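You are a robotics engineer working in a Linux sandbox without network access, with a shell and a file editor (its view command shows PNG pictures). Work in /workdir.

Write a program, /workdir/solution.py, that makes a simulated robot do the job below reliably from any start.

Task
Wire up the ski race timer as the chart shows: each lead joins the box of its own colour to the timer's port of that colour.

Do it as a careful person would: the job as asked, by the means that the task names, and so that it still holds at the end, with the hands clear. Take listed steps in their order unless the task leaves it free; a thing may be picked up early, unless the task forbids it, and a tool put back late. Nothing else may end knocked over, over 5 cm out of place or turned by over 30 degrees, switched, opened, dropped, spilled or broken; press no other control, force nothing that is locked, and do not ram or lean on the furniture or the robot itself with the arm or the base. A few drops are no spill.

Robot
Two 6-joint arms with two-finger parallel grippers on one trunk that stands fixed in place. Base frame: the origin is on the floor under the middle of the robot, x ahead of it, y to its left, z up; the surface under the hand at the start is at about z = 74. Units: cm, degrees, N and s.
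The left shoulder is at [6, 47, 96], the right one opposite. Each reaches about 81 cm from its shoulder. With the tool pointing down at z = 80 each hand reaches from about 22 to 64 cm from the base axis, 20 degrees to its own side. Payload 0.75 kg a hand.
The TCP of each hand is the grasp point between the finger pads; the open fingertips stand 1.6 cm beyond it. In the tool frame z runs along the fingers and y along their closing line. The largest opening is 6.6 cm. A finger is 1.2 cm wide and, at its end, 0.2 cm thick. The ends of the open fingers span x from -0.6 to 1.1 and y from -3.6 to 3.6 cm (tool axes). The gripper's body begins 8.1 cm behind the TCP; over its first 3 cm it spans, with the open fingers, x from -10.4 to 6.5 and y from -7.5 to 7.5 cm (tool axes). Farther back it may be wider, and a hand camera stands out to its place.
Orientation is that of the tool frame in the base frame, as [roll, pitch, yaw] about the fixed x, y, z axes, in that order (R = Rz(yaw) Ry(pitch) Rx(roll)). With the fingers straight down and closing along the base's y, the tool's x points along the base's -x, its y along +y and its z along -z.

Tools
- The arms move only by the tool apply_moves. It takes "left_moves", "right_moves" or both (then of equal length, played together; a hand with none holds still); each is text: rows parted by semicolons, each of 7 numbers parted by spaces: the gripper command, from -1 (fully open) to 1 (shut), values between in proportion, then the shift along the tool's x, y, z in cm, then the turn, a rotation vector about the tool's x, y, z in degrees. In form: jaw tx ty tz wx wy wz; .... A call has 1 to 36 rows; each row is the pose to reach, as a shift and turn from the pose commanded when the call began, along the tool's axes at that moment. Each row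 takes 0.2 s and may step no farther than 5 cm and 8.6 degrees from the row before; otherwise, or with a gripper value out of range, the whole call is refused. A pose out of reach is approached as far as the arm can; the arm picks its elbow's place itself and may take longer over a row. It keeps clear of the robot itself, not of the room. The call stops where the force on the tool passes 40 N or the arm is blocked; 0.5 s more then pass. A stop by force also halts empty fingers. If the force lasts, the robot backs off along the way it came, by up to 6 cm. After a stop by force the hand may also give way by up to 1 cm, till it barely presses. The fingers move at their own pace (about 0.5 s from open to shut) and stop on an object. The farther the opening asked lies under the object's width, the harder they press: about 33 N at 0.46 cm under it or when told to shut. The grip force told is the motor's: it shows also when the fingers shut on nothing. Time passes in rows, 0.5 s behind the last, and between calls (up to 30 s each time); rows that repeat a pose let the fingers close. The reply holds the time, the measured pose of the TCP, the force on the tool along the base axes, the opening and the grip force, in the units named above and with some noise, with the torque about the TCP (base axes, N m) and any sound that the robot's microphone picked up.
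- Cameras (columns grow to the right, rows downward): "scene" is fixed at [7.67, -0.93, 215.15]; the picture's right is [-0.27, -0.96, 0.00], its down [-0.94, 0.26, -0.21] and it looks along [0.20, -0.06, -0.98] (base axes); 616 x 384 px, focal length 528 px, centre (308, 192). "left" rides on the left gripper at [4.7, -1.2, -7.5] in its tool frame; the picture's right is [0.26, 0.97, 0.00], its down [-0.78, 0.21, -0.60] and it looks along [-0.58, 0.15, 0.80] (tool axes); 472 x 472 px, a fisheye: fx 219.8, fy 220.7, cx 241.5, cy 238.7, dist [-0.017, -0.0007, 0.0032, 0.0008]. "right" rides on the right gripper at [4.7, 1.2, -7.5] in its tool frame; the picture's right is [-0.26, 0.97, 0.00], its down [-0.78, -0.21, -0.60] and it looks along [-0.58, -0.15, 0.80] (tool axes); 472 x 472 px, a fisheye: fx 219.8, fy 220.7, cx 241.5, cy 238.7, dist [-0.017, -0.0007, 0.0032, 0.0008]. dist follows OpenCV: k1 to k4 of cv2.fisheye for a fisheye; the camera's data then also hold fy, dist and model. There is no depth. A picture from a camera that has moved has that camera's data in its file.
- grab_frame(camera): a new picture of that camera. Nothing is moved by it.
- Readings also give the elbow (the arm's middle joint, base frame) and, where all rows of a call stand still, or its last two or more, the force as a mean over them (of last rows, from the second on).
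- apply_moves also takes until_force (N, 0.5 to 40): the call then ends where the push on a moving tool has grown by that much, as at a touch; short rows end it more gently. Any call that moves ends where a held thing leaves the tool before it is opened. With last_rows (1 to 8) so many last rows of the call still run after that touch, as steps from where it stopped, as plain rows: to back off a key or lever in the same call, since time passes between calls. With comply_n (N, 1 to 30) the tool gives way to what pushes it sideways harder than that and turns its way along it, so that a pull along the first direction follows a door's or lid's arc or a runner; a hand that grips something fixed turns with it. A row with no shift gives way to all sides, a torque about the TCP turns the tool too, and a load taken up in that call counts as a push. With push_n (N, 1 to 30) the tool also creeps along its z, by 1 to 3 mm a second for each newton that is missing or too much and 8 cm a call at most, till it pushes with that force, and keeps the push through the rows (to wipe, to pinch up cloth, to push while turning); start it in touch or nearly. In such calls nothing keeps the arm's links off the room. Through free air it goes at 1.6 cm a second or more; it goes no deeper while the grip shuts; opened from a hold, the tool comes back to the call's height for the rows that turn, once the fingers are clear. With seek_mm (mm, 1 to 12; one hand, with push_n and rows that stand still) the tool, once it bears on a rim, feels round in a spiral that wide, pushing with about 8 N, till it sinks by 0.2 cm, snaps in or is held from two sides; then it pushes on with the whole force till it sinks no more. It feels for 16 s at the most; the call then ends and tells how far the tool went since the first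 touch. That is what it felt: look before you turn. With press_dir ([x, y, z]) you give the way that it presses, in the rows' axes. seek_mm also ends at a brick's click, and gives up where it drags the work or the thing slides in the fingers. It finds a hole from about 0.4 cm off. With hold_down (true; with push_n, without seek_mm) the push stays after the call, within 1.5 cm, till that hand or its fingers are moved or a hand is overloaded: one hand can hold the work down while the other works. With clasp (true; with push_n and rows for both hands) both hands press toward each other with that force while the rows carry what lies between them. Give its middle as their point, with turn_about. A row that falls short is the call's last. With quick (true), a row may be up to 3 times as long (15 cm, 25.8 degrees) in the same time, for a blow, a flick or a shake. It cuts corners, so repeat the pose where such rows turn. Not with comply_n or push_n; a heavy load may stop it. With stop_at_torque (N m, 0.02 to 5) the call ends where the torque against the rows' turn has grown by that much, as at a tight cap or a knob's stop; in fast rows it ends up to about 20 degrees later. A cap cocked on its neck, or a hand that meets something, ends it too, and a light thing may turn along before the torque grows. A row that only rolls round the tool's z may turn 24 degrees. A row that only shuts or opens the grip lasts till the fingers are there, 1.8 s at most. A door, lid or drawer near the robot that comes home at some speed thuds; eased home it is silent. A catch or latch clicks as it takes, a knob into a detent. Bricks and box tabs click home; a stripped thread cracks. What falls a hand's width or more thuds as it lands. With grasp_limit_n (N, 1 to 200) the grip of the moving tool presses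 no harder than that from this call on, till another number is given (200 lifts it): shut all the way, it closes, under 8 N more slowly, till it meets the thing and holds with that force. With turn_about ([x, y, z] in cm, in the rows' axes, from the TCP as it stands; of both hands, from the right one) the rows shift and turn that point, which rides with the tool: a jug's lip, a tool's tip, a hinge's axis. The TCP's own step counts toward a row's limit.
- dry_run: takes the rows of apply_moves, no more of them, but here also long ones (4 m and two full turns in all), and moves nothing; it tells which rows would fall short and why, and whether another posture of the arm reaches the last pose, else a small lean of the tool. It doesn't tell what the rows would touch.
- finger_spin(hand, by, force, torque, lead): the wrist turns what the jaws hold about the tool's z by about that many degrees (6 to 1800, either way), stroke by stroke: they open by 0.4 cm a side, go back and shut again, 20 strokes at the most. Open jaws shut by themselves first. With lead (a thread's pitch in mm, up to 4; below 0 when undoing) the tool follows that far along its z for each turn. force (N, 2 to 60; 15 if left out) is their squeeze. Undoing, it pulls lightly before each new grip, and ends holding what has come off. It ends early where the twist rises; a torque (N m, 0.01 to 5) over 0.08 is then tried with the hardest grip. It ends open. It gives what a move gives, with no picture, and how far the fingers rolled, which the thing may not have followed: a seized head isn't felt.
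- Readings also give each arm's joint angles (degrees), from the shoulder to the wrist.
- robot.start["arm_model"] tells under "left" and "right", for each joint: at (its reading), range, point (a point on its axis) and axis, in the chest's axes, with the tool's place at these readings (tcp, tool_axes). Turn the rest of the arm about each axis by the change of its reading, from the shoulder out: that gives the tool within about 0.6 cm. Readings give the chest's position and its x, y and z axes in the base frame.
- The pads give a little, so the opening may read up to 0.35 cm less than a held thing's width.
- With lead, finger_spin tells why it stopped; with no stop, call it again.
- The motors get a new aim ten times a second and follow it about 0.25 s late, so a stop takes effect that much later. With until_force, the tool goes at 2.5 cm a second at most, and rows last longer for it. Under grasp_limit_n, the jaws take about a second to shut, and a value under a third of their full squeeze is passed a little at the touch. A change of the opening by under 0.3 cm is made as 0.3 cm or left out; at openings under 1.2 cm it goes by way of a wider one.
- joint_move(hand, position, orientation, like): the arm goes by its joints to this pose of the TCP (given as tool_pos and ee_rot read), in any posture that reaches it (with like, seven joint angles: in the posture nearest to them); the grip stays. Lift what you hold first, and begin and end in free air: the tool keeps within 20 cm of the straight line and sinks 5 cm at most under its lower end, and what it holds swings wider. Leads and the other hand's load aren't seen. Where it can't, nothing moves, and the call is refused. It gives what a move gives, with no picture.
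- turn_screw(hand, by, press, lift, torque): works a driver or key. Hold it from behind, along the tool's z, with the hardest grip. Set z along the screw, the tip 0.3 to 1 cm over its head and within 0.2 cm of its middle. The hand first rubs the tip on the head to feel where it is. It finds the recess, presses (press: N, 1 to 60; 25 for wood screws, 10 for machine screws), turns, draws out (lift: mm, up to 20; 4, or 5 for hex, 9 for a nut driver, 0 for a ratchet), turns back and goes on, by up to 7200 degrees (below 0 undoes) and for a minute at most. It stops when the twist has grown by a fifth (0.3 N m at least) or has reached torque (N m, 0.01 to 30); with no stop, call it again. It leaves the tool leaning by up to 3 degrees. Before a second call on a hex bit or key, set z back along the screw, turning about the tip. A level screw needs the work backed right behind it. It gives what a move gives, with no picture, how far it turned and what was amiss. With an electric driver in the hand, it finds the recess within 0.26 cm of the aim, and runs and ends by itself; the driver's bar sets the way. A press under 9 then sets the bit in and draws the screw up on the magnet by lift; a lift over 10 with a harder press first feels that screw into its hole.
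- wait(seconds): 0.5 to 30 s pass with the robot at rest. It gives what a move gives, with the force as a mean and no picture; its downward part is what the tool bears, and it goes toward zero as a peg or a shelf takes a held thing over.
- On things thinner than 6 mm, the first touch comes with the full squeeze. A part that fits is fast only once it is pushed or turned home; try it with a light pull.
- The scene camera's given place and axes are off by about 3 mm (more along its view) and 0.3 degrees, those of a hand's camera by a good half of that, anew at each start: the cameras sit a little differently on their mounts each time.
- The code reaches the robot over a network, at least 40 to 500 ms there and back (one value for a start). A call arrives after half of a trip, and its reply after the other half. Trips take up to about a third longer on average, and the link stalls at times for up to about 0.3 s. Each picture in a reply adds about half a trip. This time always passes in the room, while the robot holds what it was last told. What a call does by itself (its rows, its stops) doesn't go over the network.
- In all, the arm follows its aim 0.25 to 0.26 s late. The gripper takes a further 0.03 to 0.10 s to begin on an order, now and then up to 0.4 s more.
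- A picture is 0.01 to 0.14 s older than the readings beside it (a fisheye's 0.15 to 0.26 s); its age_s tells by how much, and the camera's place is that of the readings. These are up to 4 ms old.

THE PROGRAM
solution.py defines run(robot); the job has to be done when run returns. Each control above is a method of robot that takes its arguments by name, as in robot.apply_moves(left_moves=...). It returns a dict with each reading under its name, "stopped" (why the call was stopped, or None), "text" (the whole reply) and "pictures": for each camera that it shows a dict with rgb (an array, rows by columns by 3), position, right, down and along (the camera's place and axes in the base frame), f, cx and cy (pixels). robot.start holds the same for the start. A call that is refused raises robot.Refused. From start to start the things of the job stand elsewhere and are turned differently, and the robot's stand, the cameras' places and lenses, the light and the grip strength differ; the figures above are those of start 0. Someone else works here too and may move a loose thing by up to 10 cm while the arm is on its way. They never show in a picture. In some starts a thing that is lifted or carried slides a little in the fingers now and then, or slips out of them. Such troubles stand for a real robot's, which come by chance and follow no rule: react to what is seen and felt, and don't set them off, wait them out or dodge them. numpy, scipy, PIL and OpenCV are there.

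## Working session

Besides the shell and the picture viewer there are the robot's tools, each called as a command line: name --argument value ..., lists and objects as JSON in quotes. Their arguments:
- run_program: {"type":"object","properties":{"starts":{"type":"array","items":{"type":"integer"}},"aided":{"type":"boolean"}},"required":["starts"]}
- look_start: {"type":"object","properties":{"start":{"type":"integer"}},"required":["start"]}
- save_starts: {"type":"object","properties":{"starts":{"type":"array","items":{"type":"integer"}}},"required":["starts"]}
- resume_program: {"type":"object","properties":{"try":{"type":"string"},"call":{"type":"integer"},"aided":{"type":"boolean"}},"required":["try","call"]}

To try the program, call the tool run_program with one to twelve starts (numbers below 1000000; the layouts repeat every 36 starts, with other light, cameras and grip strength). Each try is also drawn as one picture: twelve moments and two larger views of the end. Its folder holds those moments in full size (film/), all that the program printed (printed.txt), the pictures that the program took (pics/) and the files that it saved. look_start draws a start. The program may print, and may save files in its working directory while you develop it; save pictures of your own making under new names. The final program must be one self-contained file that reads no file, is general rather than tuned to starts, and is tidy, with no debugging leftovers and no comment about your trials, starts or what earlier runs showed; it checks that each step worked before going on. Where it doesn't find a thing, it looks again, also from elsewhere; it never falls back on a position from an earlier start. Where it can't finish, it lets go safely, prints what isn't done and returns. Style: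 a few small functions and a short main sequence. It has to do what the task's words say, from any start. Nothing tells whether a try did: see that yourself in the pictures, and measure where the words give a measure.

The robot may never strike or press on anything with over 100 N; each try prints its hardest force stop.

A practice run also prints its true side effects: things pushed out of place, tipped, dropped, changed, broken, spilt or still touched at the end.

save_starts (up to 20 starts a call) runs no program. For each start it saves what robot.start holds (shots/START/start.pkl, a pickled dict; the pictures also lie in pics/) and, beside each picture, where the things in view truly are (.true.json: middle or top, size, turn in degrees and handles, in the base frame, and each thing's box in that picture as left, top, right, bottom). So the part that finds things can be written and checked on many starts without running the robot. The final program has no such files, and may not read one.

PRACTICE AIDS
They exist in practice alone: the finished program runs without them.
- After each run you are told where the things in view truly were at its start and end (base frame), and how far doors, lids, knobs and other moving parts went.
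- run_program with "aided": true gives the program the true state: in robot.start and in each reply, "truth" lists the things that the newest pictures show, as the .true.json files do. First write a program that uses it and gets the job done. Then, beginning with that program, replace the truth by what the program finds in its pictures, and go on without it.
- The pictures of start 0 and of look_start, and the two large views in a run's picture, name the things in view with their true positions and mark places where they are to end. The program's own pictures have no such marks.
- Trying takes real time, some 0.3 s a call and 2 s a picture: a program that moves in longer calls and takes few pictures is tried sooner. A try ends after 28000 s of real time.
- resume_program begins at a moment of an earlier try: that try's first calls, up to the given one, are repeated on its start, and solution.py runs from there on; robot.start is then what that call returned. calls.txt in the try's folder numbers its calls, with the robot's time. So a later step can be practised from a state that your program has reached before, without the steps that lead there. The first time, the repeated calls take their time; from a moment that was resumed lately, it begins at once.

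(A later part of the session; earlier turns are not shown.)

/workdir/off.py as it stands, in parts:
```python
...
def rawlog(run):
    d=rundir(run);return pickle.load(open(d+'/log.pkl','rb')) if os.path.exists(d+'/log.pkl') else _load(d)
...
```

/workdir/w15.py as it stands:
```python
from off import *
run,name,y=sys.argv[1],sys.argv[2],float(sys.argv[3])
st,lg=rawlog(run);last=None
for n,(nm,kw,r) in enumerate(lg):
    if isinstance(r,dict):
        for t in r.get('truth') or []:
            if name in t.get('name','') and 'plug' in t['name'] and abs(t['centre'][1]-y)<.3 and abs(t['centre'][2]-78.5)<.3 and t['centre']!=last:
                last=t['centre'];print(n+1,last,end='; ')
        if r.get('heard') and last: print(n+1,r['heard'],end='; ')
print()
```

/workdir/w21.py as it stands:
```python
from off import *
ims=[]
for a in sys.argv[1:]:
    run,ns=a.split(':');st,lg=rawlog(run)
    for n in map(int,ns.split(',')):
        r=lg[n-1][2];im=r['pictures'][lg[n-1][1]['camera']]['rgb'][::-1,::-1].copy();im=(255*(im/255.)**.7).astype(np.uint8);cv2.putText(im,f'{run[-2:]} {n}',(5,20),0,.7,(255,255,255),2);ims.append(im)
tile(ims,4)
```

View /workdir/v/a.png

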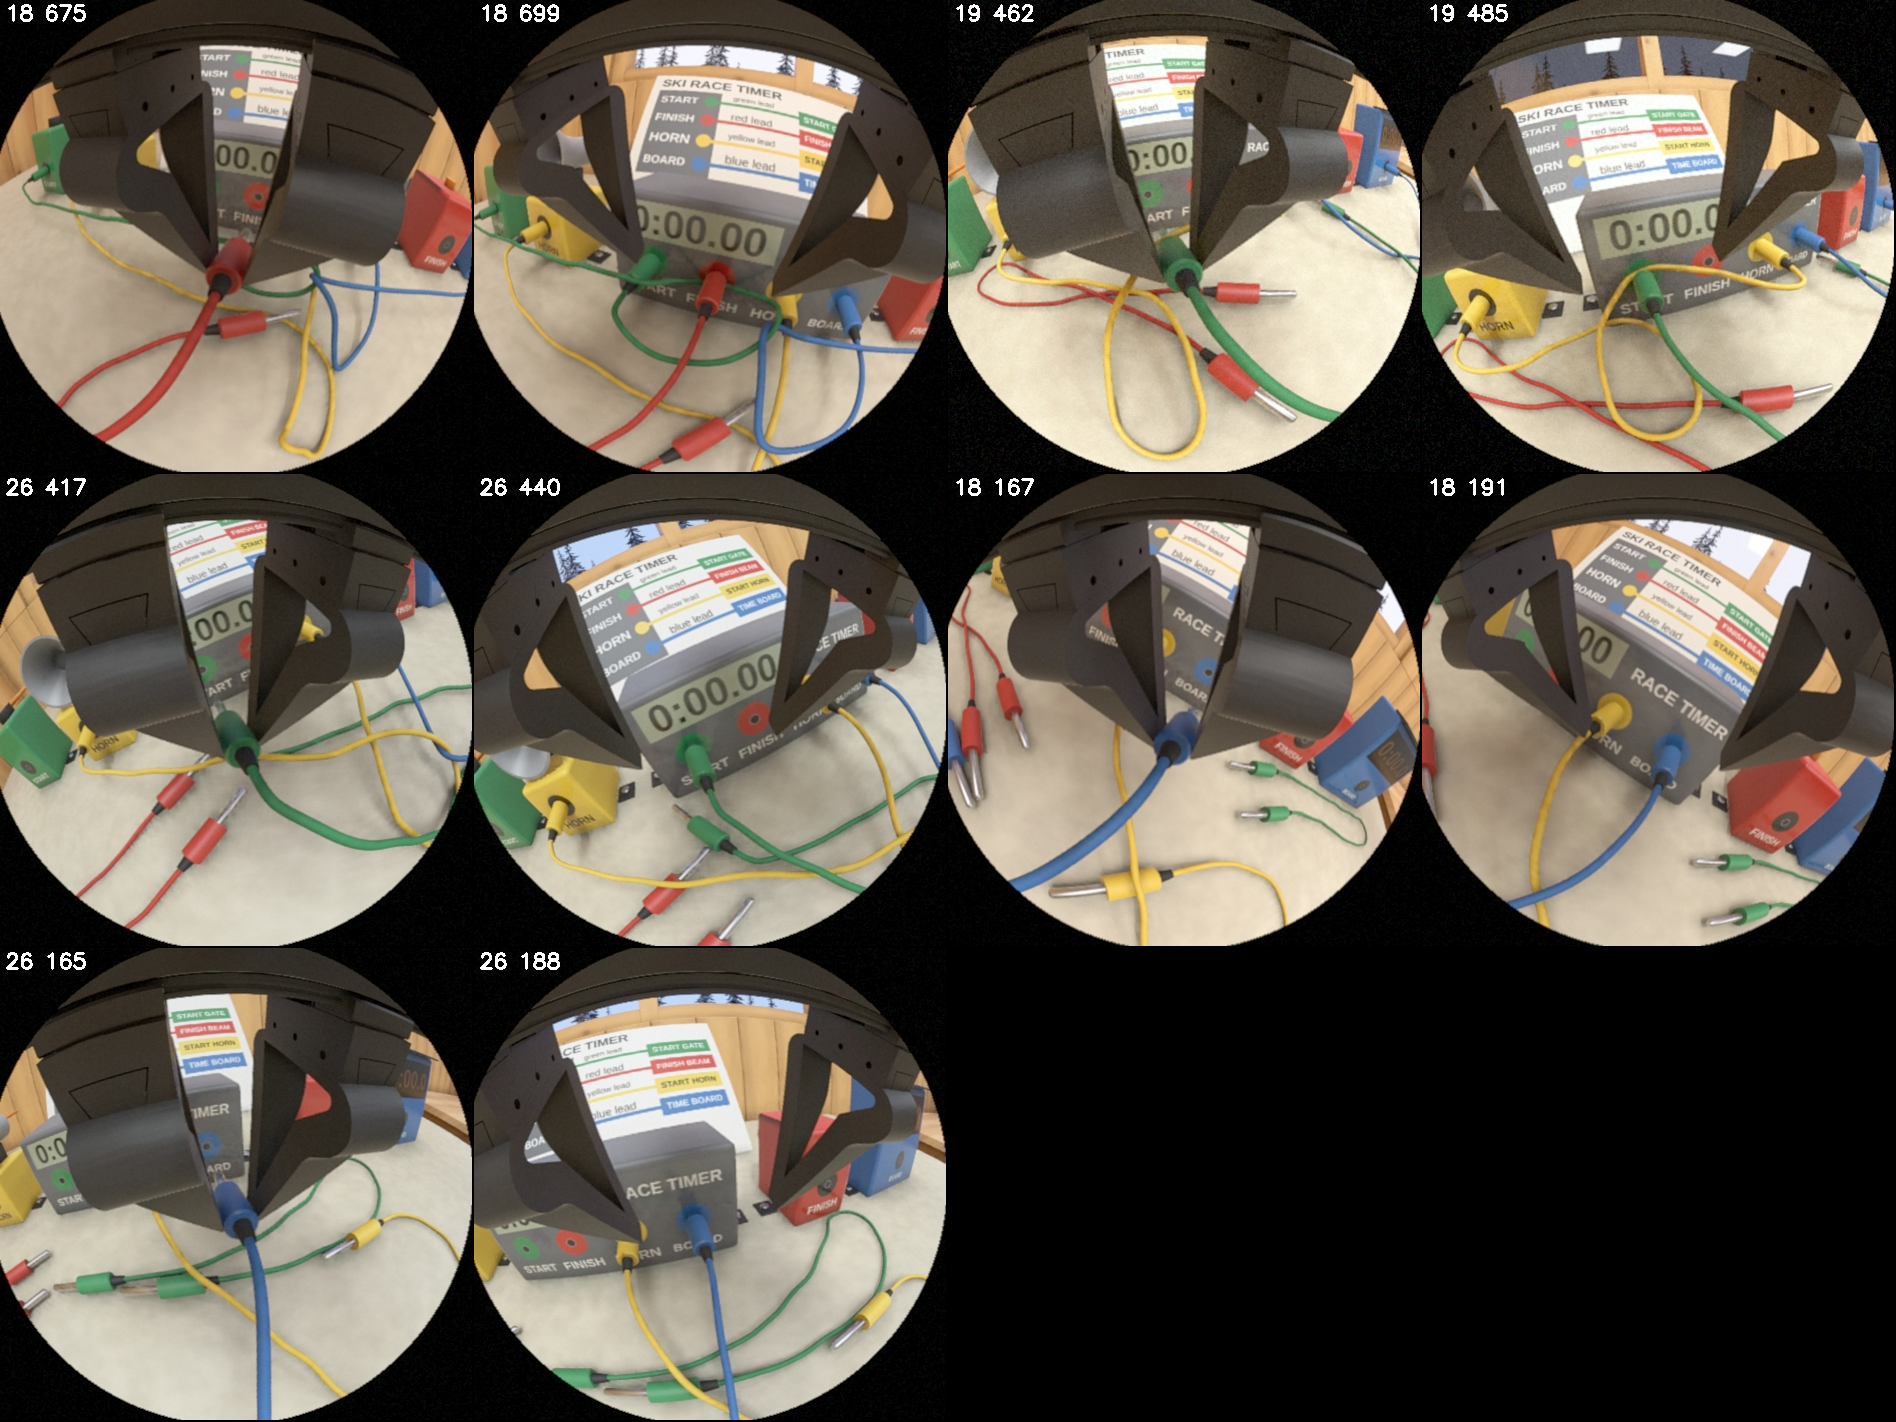

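```bash
cd /workdir && python3 - <<'EOF'
from off import *
for run,lo,hi in (('030_start18',630,676),('030_start19',440,463)):
    st,lg=rawlog(run);print([(n+1,kw['camera'][0]) for n,(nm,kw,r) in enumerate(lg) if nm=='grab_frame' and lo<=n<hi])
EOF
python3 w21.py 030_start18:659,662,665,675 030_start19:442,444,452,462
```

```text
[(631, 'l'), (635, 'l'), (638, 'r'), (641, 'l'), (651, 'l'), (659, 'l'), (662, 'r'), (665, 'l'), (675, 'l')]
[(442, 'l'), (444, 'l'), (447, 'r'), (449, 'r'), (452, 'r'), (462, 'r')]
```

View /workdir/v/a.png

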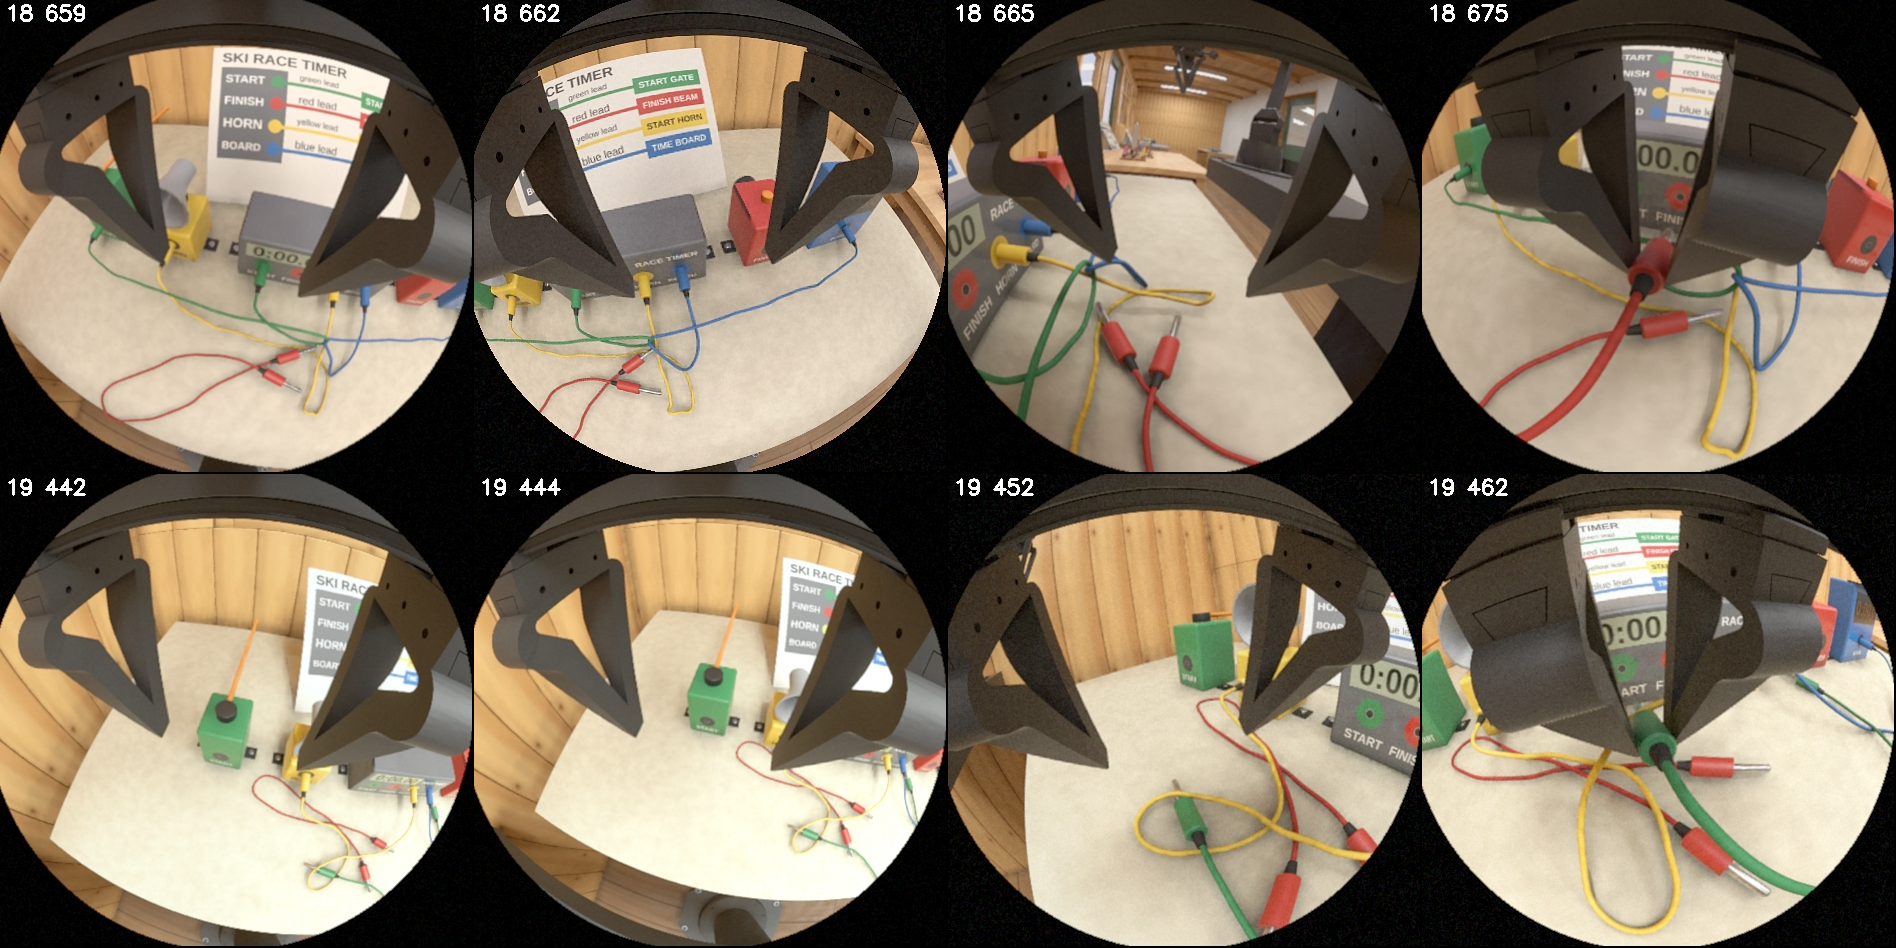

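```bash
cd /workdir && grep -A12 "close look 452" runs/030_start19/dbg.txt | grep -E "beside|backing|width"; echo; grep -E "seated|##|TROUBLE|pull " runs/031_start24/dbg.txt | cut -c1-110 | sed -n '22,62p'; python3 w15.py 031_start24 blue -17.8 | cut -c1-900
```

```text
   beside 0.15 1.0 True
   width 1.35 459
   backing out

## ('blue', 'box') 505 [(0.91, 43.9, -18.8, 10), (0.83, 50.5, -14.8, -70), (0.52, 25.5, -7.4, -40), (0.44, 26.
  seated 536 0.34 3.05 [-1.45 -0.02  0.01] [ 0.   -0.09  0.13]
## ('red', 'box') 548 [(1.06, 42.5, -10.6, -60), (0.41, 24.9, -3.8, -20), (0.4, 23.3, -2.0, 140), (0.33, 23.3,
  seated 579 0.4 3.08 [-1.42  0.01  0.  ] [-0.   -0.1  -0.06]
## ('green', 'box') 591 [(1.11, 43.7, -21.6, -40), (0.41, 25.1, -3.2, -20), (0.38, 25.1, 1.6, 70), (0.36, 23.9
## ('green', 'box') 617 [(1.03, 39.9, -6.6, -10), (0.44, 25.5, -4.0, 80), (0.37, 26.3, -6.2, -20), (0.32, 52.5
  seated 649 0.48 3.02 [-1.48 -0.02 -0.  ] [ 0.   -0.06  0.08]
  seated 653 0.21 4.95 [ 0.45 -0.    0.  ] [-0.   -0.05 -0.01]
  seated 657 0.18 4.96 [ 0.46 -0.    0.  ] [ 0.   -0.02  0.03]
  seated 661 0.47 2.87 [-1.63  0.01 -0.  ] [-0.   -0.01 -0.08]
  seated 665 0.44 2.97 [-1.53  0.   -0.  ] [-0.   -0.02 -0.04]
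  seated 669 0.37 2.9 [-1.6  -0.01  0.  ] [ 0.   -0.03  0.  ]
  seated 673 0.32 3.06 [-1.44 -0.    0.  ] [-0.   -0.09 -0.03]
  seated 677 0.42 3.0 [-1.5   0.02  0.  ] [-0.   -0.06 -0.08]
  seated 681 0.39 3.02 [-1.48 -0.02  0.  ] [ 0.   -0.05  0.07]
## ('yellow', 'port') 693 [(0.88, 43.9, 3.2, 30), (0.55, 24.7, 8.0, 30), (0.42, 24.5, 6.2, -60), (0.24, 26.9, 
  seated 729 0.43 2.46 [-2.04  0.03 -0.  ] [-0.   -0.03 -0.19]
  seated 744 0.43 3.04 [-1.46  0.03 -0.  ] [-0.   -0.02 -0.21]
## ('blue', 'port') 756 [(0.3, 52.9, -51.0, -100), (0.3, 49.5, -50.6, 170), (0.2, 36.1, -17.6, -130), (0.19, 3
  TROUBLE no blue plug lies where it can be grasped 756
## ('blue', 'port') 766 [(0.25, 49.7, -51.8, 170), (0.24, 52.9, -52.2, -70), (0.2, 32.5, -27.0, 100), (0.19, 3
  TROUBLE no blue plug lies where it can be grasped 766
## ('blue', 'port') 776 [(0.42, 52.7, -49.6, -70), (0.33, 49.3, -49.4, 170), (0.2, 45.7, -47.4, 150), (0.19, 3
  TROUBLE no blue plug lies where it can be grasped 776
## ('blue', 'port') 786 [(0.32, 52.9, -51.2, 100), (0.28, 49.7, -50.6, 170), (0.21, 50.5, -10.4, 120), (0.19, 
  TROUBLE no blue plug lies where it can be grasped 786
## ('blue', 'port') 796 [(0.26, 49.7, -51.8, 170), (0.25, 53.5, -53.0, -30), (0.2, 50.7, -11.2, 120), (0.2, 37
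  TROUBLE no blue plug lies where it can be grasped 796
## ('blue', 'port') 806 [(0.43, 52.9, -50.0, 100), (0.33, 49.3, -49.4, 170), (0.2, 46.3, -47.8, -50), (0.19, 3
  TROUBLE no blue plug lies where it can be grasped 806
## ('blue', 'port') 816 [(0.32, 52.9, -51.0, -100), (0.29, 49.5, -50.6, 170), (0.2, 36.1, -17.6, -130), (0.2, 
  TROUBLE no blue plug lies where it can be grasped 816
  seated 818 0.48 2.87 [-1.63 -0.    0.  ] [ 0.    0.02 -0.03]
  seated 822 0.43 2.98 [-1.52 -0.01  0.  ] [ 0.    0.02 -0.04]
  seated 826 0.42 2.91 [-1.59  0.    0.  ] [-0.   -0.04 -0.01]
  seated 830 0.35 2.97 [-1.53 -0.    0.  ] [-0.   -0.04 -0.01]
  seated 834 0.44 2.95 [-1.55  0.02  0.  ] [-0.   -0.03 -0.03]
  seated 838 0.39 2.97 [-1.53 -0.04  0.  ] [ 0.   -0.06  0.2 ]
  seated 842 0.43 3.03 [-1.47  0.03 -0.  ] [-0.   -0.   -0.22]
## ('blue', 'port') 854 [(0.36, 52.9, -51.0, -100), (0.32, 49.5, -50.6, 170), (0.2, 50.5, -10.4, 120), (0.19, 
  TROUBLE no blue plug lies where it can be grasped 854
153 [49.6, -17.7, 78.8]; 154 [49.9, -17.9, 78.6]; 155 [50.4, -17.8, 78.6]; 156 [50.7, -17.8, 78.6]; 157 [51.0, -17.8, 78.6]; 158 [51.3, -17.8, 78.6]; 159 [51.7, -17.9, 78.5]; 160 [52.2, -17.8, 78.6]; 161 [52.5, -17.8, 78.5]; 162 [52.9, -17.8, 78.5]; 163 [53.3, -17.8, 78.5]; 164 [53.5, -17.8, 78.5]; 164 snap; 252 snap; 349 snap; 418 snap; 492 pop, pop; 531 snap; 574 snap; 644 snap; 739 snap; 
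```

```bash
cd /workdir && grep -E "seated|##|TROUBLE|pull " runs/031_start27/dbg.txt | cut -c1-150 | tail -62 | awk '/pull/{printf "%s/%s:%s ", $2,$3,$4 $5; next}{print substr($0,1,60)}'; grep -E "seated" runs/031_start19/dbg.txt runs/031_start20/dbg.txt | cut -c1-60 | awk '{printf "%s:%s ", $3,$5}'
```

```text
904/38:[1.69 905/42:[1.6   seated 910 0.49 1.62 [-2.88  0.03 -0.  ] [-0.   -0.12 -0.0
  seated 914 0.35 3.02 [-1.48 -0.02 -0.  ] [ 0.   -0.01  0.0
  seated 918 0.39 2.97 [-1.53 -0.01 -0.  ] [ 0.   -0.    0.0
  seated 922 0.42 2.97 [-1.53  0.01  0.  ] [ 0.    0.03 -0.0
  seated 926 0.4 2.95 [-1.55  0.01  0.  ] [ 0.    0.02 -0.03
  seated 930 0.43 3.02 [-1.48 -0.    0.  ] [ 0.   -0.03  0.0
  seated 933 0.41 2.97 [-1.53 -0.    0.  ] [-0.   -0.05 -0.0
  seated 937 0.39 2.95 [-1.55  0.    0.  ] [-0.   -0.02 -0.0
  seated 941 0.51 1.64 [-2.86  0.04 -0.  ] [-0.   -0.09 -0.1
  seated 961 0.53 2.65 [-1.85  0.04 -0.  ] [-0.   -0.09 -0.2
  seated 981 0.54 2.72 [-1.78  0.04 -0.  ] [-0.   -0.12 -0.1
987/8:[2.71 988/12:[2.68 989/16:[2.58 990/20:[2.54 991/24:[2.43 992/28:[2.19 993/32:[1.79 994/33:[1.64 995/34:[1.37 996/35:[1.34 997/39:[1.15 ## ('red', 'box') 1010 [(0.97, 30.7, -13.6, -30), (0.27, 29.
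  seated 1044 0.54 2.67 [-1.83  0.02 -0.  ] [-0.   -0.09 -0.
  seated 1064 0.51 2.64 [-1.86  0.04 -0.  ] [-0.   -0.11 -0.
  seated 1084 0.51 2.74 [-1.76  0.04 -0.  ] [-0.   -0.11 -0.
1090/8:[2.72 1091/12:[2.65 1092/16:[2.62 1093/20:[2.54 1094/24:[2.34 1095/28:[2.05 1096/32:[1.7 1097/33:[0.24   seated 1124 0.55 2.68 [-1.82  0.03 -0.  ] [-0.   -0.06 -0.
  seated 1144 0.51 2.68 [-1.82  0.03 -0.  ] [-0.   -0.09 -0.
  seated 1160 0.51 2.68 [-1.82  0.05 -0.  ] [-0.   -0.12 -0.
  seated 1180 0.53 2.66 [-1.84  0.01  0.  ] [-0.   -0.09 -0.
  seated 1184 0.35 3.0 [-1.5  -0.02 -0.  ] [ 0.   -0.    0.0
  seated 1188 0.38 3.0 [-1.5 -0.  -0. ] [ 0.   -0.02  0.01]
  seated 1192 0.41 2.97 [-1.53  0.   -0.  ] [ 0.    0.03 -0.
  seated 1196 0.42 2.97 [-1.53  0.01  0.  ] [ 0.    0.02 -0.
  seated 1200 0.45 3.02 [-1.48 -0.    0.  ] [ 0.   -0.06  0.
  seated 1204 0.39 3.01 [-1.49 -0.02 -0.  ] [ 0.   -0.06  0.
  seated 1208 0.39 2.99 [-1.51 -0.01  0.  ] [ 0.   -0.04  0.
  seated 1212 0.53 2.69 [-1.81  0.04 -0.  ] [-0.   -0.08 -0.
  seated 1232 0.49 2.71 [-1.79  0.03 -0.  ] [-0.   -0.1  -0.
  seated 1251 0.51 2.67 [-1.83  0.03 -0.  ] [-0.   -0.07 -0.
  seated 1271 0.49 2.67 [-1.83  0.03  0.  ] [-0.   -0.1  -0.
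  seated 1275 0.37 2.99 [-1.51 -0.02 -0.  ] [ 0.   -0.01  0.
  seated 1279 0.42 2.96 [-1.54 -0.01 -0.  ] [-0.    0.01  0.
  seated 1283 0.41 2.98 [-1.52  0.    0.  ] [-0.    0.03  0.
  seated 1287 0.42 2.97 [-1.53  0.01  0.  ] [ 0.    0.04 -0.
  seated 1291 0.42 3.01 [-1.49 -0.01  0.  ] [ 0.   -0.05  0.
  seated 1295 0.37 3.0 [-1.5  -0.01  0.  ] [ 0.   -0.09  0.0
  seated 1299 0.38 2.95 [-1.55  0.    0.  ] [-0.   -0.03 -0.
  seated 1303 0.51 2.68 [-1.82  0.02 -0.  ] [-0.   -0.05 -0.
  seated 1323 0.45 2.67 [-1.83  0.02 -0.  ] [-0.   -0.08 -0.
  seated 1343 0.48 2.67 [-1.83  0.03 -0.  ] [-0.   -0.07 -0.
  seated 1363 0.49 2.67 [-1.83  0.03  0.  ] [-0.   -0.08 -0.
151:3.04 220:3.03 269:2.96 346:2.76 359:2.63 375:2.7 460:3.04 529:3.01 644:3.16 715:3.01 781:2.96 785:1.42 805:3.04 809:2.92 813:2.85 817:2.97 821:2.95 824:3.13 828:3.0 832:3.02 96:3.03 169:2.92 267:3.03 338:3.04 408:2.92 453:3.02 692:2.94 856:3.05 860:2.71 880:2.98 884:2.88 888:2.95 892:2.95 896:2.86 899:2.86 902:2.94 906:2.96 
```

```bash
cd /workdir && grep -E "measure|close look" runs/031_start27/dbg.txt | tail -6 | cut -c1-60;  grep -E "measure" runs/031_start19/dbg.txt | cut -c1-20 | tr '\n' ' '; python3 - <<'EOF'
from off import *
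for run,lo,hi in (('031_start27',980,1130),):
    st,lg=rawlog(run);print([(n+1,kw['camera'][0]) for n,(nm,kw,r) in enumerate(lg) if nm=='grab_frame' and lo<=n<hi])
EOF
python3 w21.py 031_start27:981,1009,1012,1022,1044,1100 031_start19:346,781,785 031_start20:896,899
```

```text
  call 1338 apply_moves stopped: stopped in row 4 (right han
  call 1353 apply_moves stopped: stopped in row 3 (right han
  call 1354 apply_moves stopped: stopped in row 3 (right han
  call 1355 apply_moves stopped: stopped in row 4 (right han
  call 1356 apply_moves stopped: stopped in row 4 (right han
  call 1358 apply_moves stopped: stopped in row 3 (right han
  measure 130 0.47 h   measure 201 0.42 h   measure 244 0.46 h   call 260 apply_mov   call 262 apply_mov   call 263 apply_mov   call 264 apply_mov   measure 321 0.46 h   call 335 apply_mov   call 336 apply_mov   call 338 apply_mov   call 339 apply_mov   call 340 apply_mov   call 341 apply_mov   call 370 apply_mov   measure 440 0.45 h   measure 511 0.41 h   call 594 apply_mov   measure 624 0.39 h   measure 696 0.41 h   measure 762 0.38 h   call 797 apply_mov   call 798 apply_mov   call 799 apply_mov [(981, 'r'), (1006, 'l'), (1009, 'r'), (1012, 'r'), (1022, 'r'), (1044, 'r'), (1064, 'r'), (1084, 'r'), (1100, 'r'), (1124, 'r')]
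```

View /workdir/v/a.png

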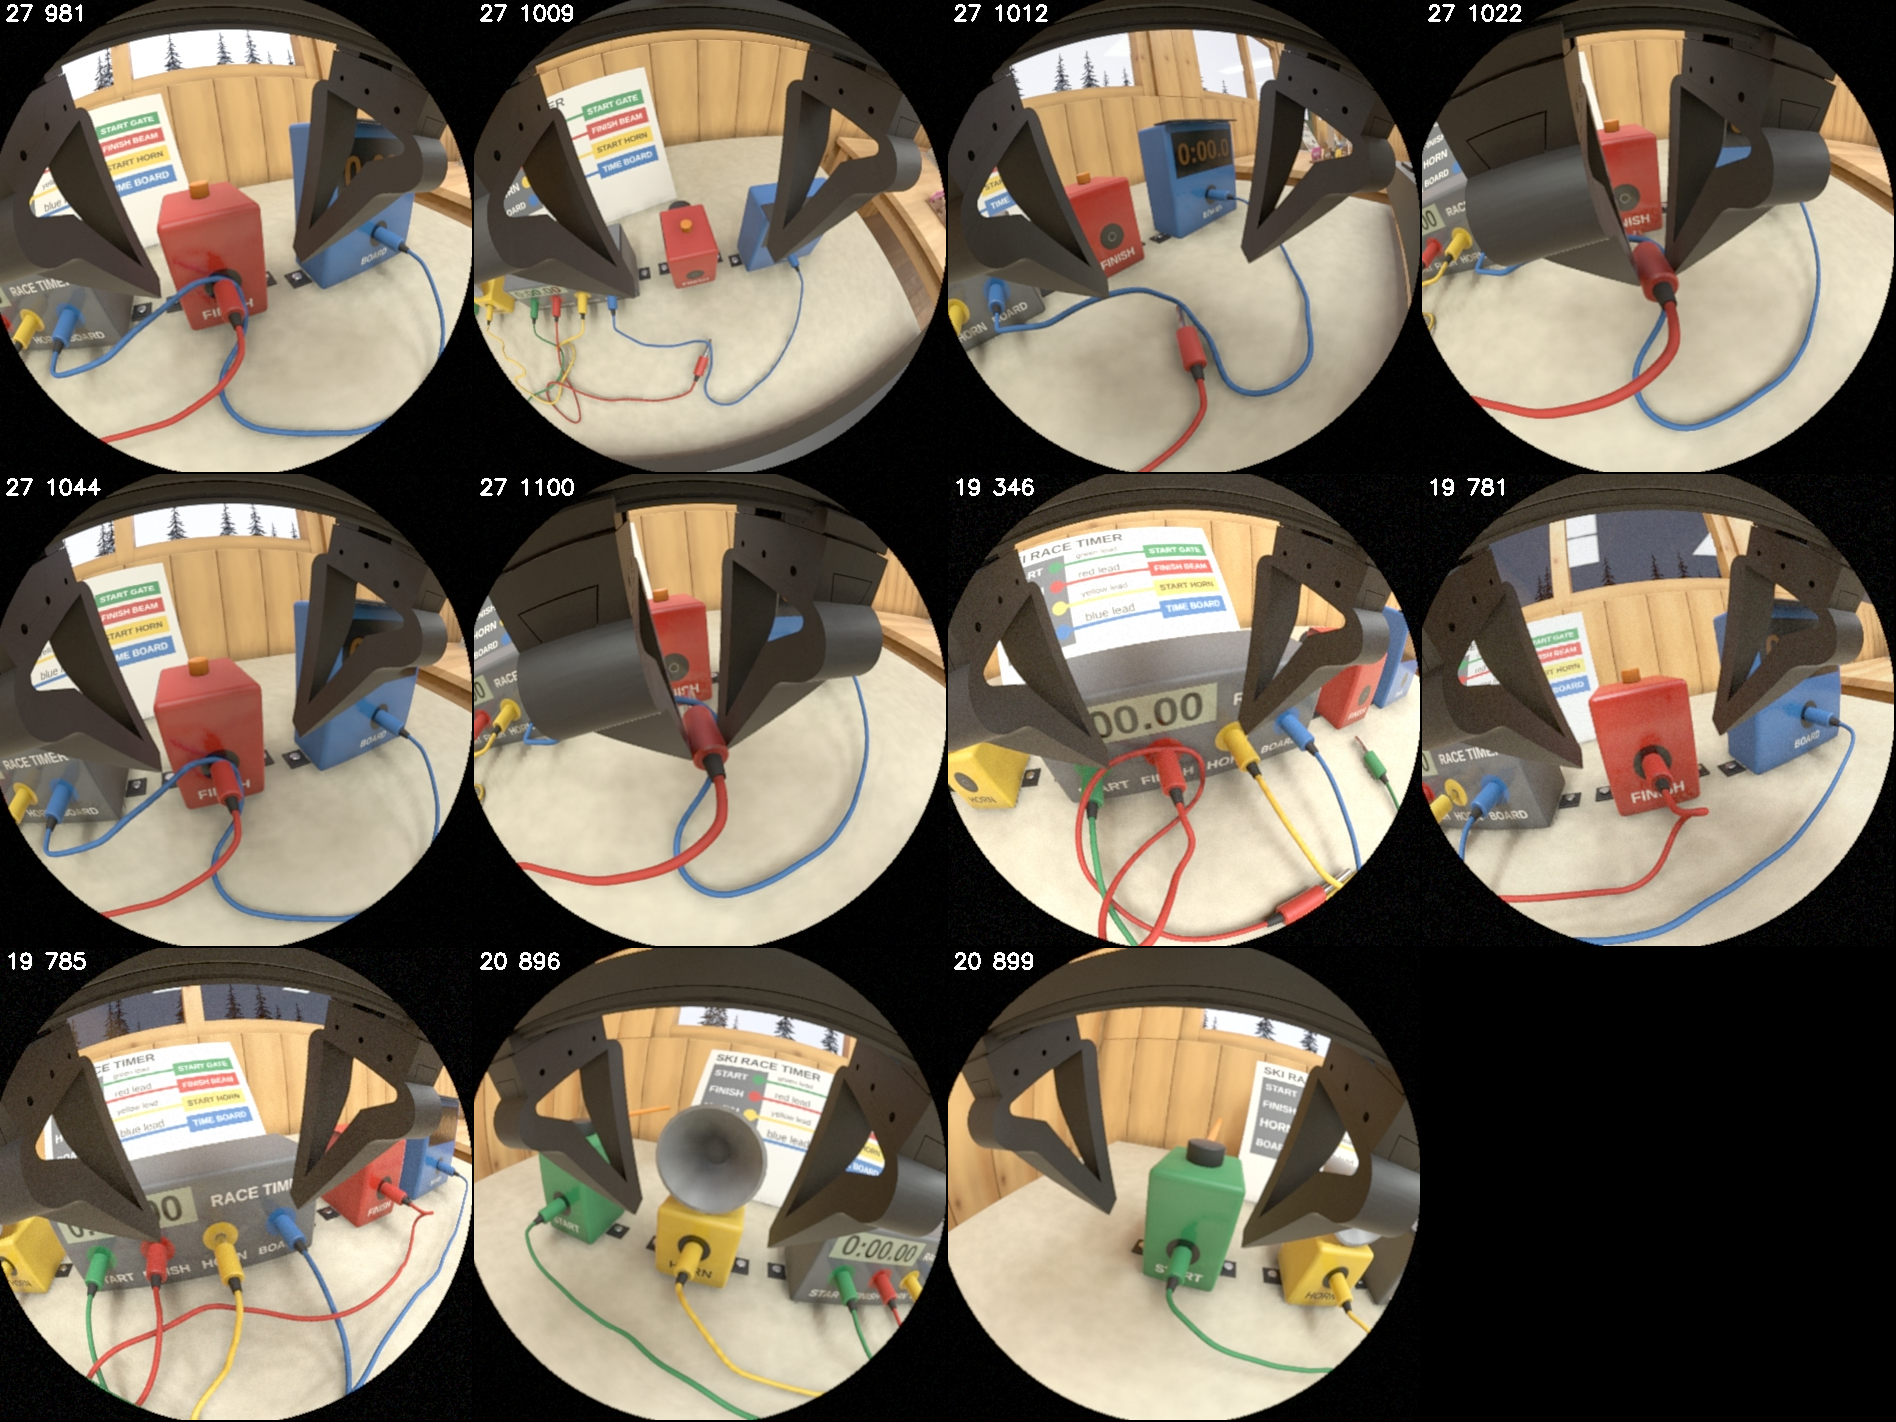

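```bash
cd /workdir && for f in runs/03[01]_*/dbg.txt; do awk -v f=${f:5:11} '/close look/{cl=$3} /beside/{b=$2" "$3} /width/{w=$2} /backing/{bk="BK"} /plan/{bk="";pl=$2" "$3" "$6 $7 $8 $9} /measure/{m=$0} /lies badly/{sub(/socket.*/,"",m);gsub(/ +/," ",m);print f,"BAD",cl,b,w,bk,m} /holds no plug/{print f,"NONE",cl,pl,b,w,bk,$NF}' $f; done | cut -c1-150
```

```text
030_start18 NONE 215 left blue (30,0,0)(array([ 1.0 1.0 0.0  225
030_start18 NONE 294 right yellow ](30,0,0) 1.0 0.05 0.57  304
030_start18 BAD 641 1.0 0.03 1.32   measure 651 0.35 held [-1.06 -0.23 -0.39] [-0.05 2.53 2.42] 
030_start19 BAD 350 1.0 0.99 1.35 BK  measure 360 0.46 held [-0.65 0.06 -0.38] [ 0. -0.34 0.07] 
030_start19 NONE 378 right green -21.8](10,0,0) 1.0 0.95 1.04  388
030_start21 NONE 598 right red -10.](30,0, 0.03 0.03 0.0  608
030_start22 BAD 342 0.02 1.0 1.34   measure 352 0.27 held [-0.07 0.09 0.14] [ -0.38 -23.43 -1.83] 
030_start22 BAD 366 1.0 1.0 1.41   measure 376 0.38 held [-0.17 0.1 -0.17] [ 0.11 15.98 -0.77] 
030_start23 BAD 457 0.75 1.0 1.34 BK  measure 467 0.32 held [-1.03 0.03 0.05] [ 0. -1.46 0.04] 
030_start24 NONE 661 right red (30,0,0)None 1.0 0.99 0.83  671
030_start24 NONE 683 right red (30,0,0)None 0.51 1.0 0.88  693
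030_start26 BAD 353 0.0 0.0 1.33   measure 363 0.32 held [-1.09 0.02 -0.53] [ 0. 3.17 -0.06] 
030_start26 NONE 636 left red (30,0,0)(array([32.3, 1.0 1.0 0.35  646
030_start27 BAD 427 0.03 0.03 1.36   measure 437 0.41 held [-0.9 0.09 0.17] [ 0.08 8.31 -1.06] 
030_start27 BAD 452 0.04 0.02 1.33   measure 462 0.35 held [-0.98 0.05 0.75] [-0.14 15.38 1. ] 
030_start28 BAD 470 1.0 0.99 1.34 BK  measure 480 0.4 held [-0.18 -0.03 0.26] [ 0.19 -15.44 1.44] 
031_start18 NONE 304 right yellow (30,0,0)(array([34.3, 1.0 1.0 0.0  316
031_start18 NONE 324 right yellow ](30,0,0) 1.0 1.0 0.0  334
031_start18 NONE 405 right blue ](30,0,0) 1.0 0.72 1.33  416
031_start19 NONE 311 right red -30.2](30,0,0) 0.07 0.05 1.35  392
031_start20 NONE 490 left blue ](30,12,0) 1.0 1.0 0.0  501
031_start21 NONE 248 right green (10,0,0)(array([40.3, 1.0 0.11 0.72  258
031_start21 BAD 622 0.73 1.0 1.3 BK  measure 632 0.35 held [-0.41 0.11 0.61] [-0.03 -4.58 -0.85] 
031_start23 BAD 205 0.02 1.0 1.31 BK  measure 217 0.2 held [ 0.74 0.37 -0.21] [ 0.05 -6.57 0.85] 
031_start23 BAD 231 0.05 0.86 1.3 BK  measure 241 0.38 held [-0.33 0.17 0.7 ] [ 0.04 -3.41 1.36] 
031_start23 NONE 277 right red (-10,0,0)(array([ 0.07 1.0 1.09  287
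031_start25 NONE 326 left green (-10,-24,0)(array([44.3, 0.07 0.02 0.0  338
031_start26 BAD 302 0.13 1.0 1.35 BK  measure 312 0.42 held [-0.44 -0.02 -0.91] [-0. 6.43 0.02] 
031_start26 BAD 551 1.0 0.85 1.33 BK  measure 561 0.42 held [-0.29 -0.02 -0.63] [-0. -0.6 -0.2] 
031_start27 BAD 207 0.11 0.26 1.36   measure 217 0.26 held [-0.84 0.08 -0.18] [-0.44 21.06 2.35] 
031_start27 NONE 270 left yellow (10,0,0)(array([28.3, 1.0 1.0 0.0  280
031_start27 NONE 288 left yellow (10,0,0)(array([28.3, 1.0 1.0 0.0  298
031_start27 NONE 306 left yellow (-10,0,0)(array([28.3, 1.0 1.0 0.99  316
031_start27 BAD 556 0.83 0.79 1.36 BK  measure 566 0.42 held [-1.33 0.05 0.22] [ 0.01 -0.63 1.09] 
031_start27 NONE 696 left yellow (30,0,0)None 1.0 0.87 0.39  706
031_start28 BAD 264 1.0 1.0 1.39 BK  measure 274 0.42 held [-0.58 0.05 -0.8 ] [-0. 0.96 0.56] 
031_start29 BAD 298 0.32 1.0 1.34   measure 308 0.34 held [ 0.45 -0.09 -0.26] [ 0.27 -15.16 2.04] 
031_start29 NONE 589 left red (30,24,0)(array([32.3, 1.0 1.0 0.98  599
```

```bash
cd /workdir && python3 - <<'EOF'
from off import *
for run,lo,hi in (('031_start24',745,757),('031_start23',880,895),('031_start28',400,413),('031_start29',375,382),('031_start18',560,568)):
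    st,lg=rawlog(run);print(run,[(n+1,kw['camera'][0]) for n,(nm,kw,r) in enumerate(lg) if nm=='grab_frame' and lo<=n<hi])
EOF
```

```text
031_start24 [(748, 'l'), (750, 'l'), (753, 'r'), (755, 'r')]
031_start23 [(882, 'l'), (886, 'r'), (890, 'l'), (893, 'r')]
031_start28 [(404, 'l'), (408, 'l'), (411, 'r')]
031_start29 [(377, 'l'), (380, 'r')]
031_start18 [(563, 'l'), (566, 'r')]
```

```bash
cd /workdir && python3 w21.py 031_start24:748,753 031_start23:890,893 031_start28:404,408 031_start29:377,380 031_start18:563,566
```

```text
(no output)
```

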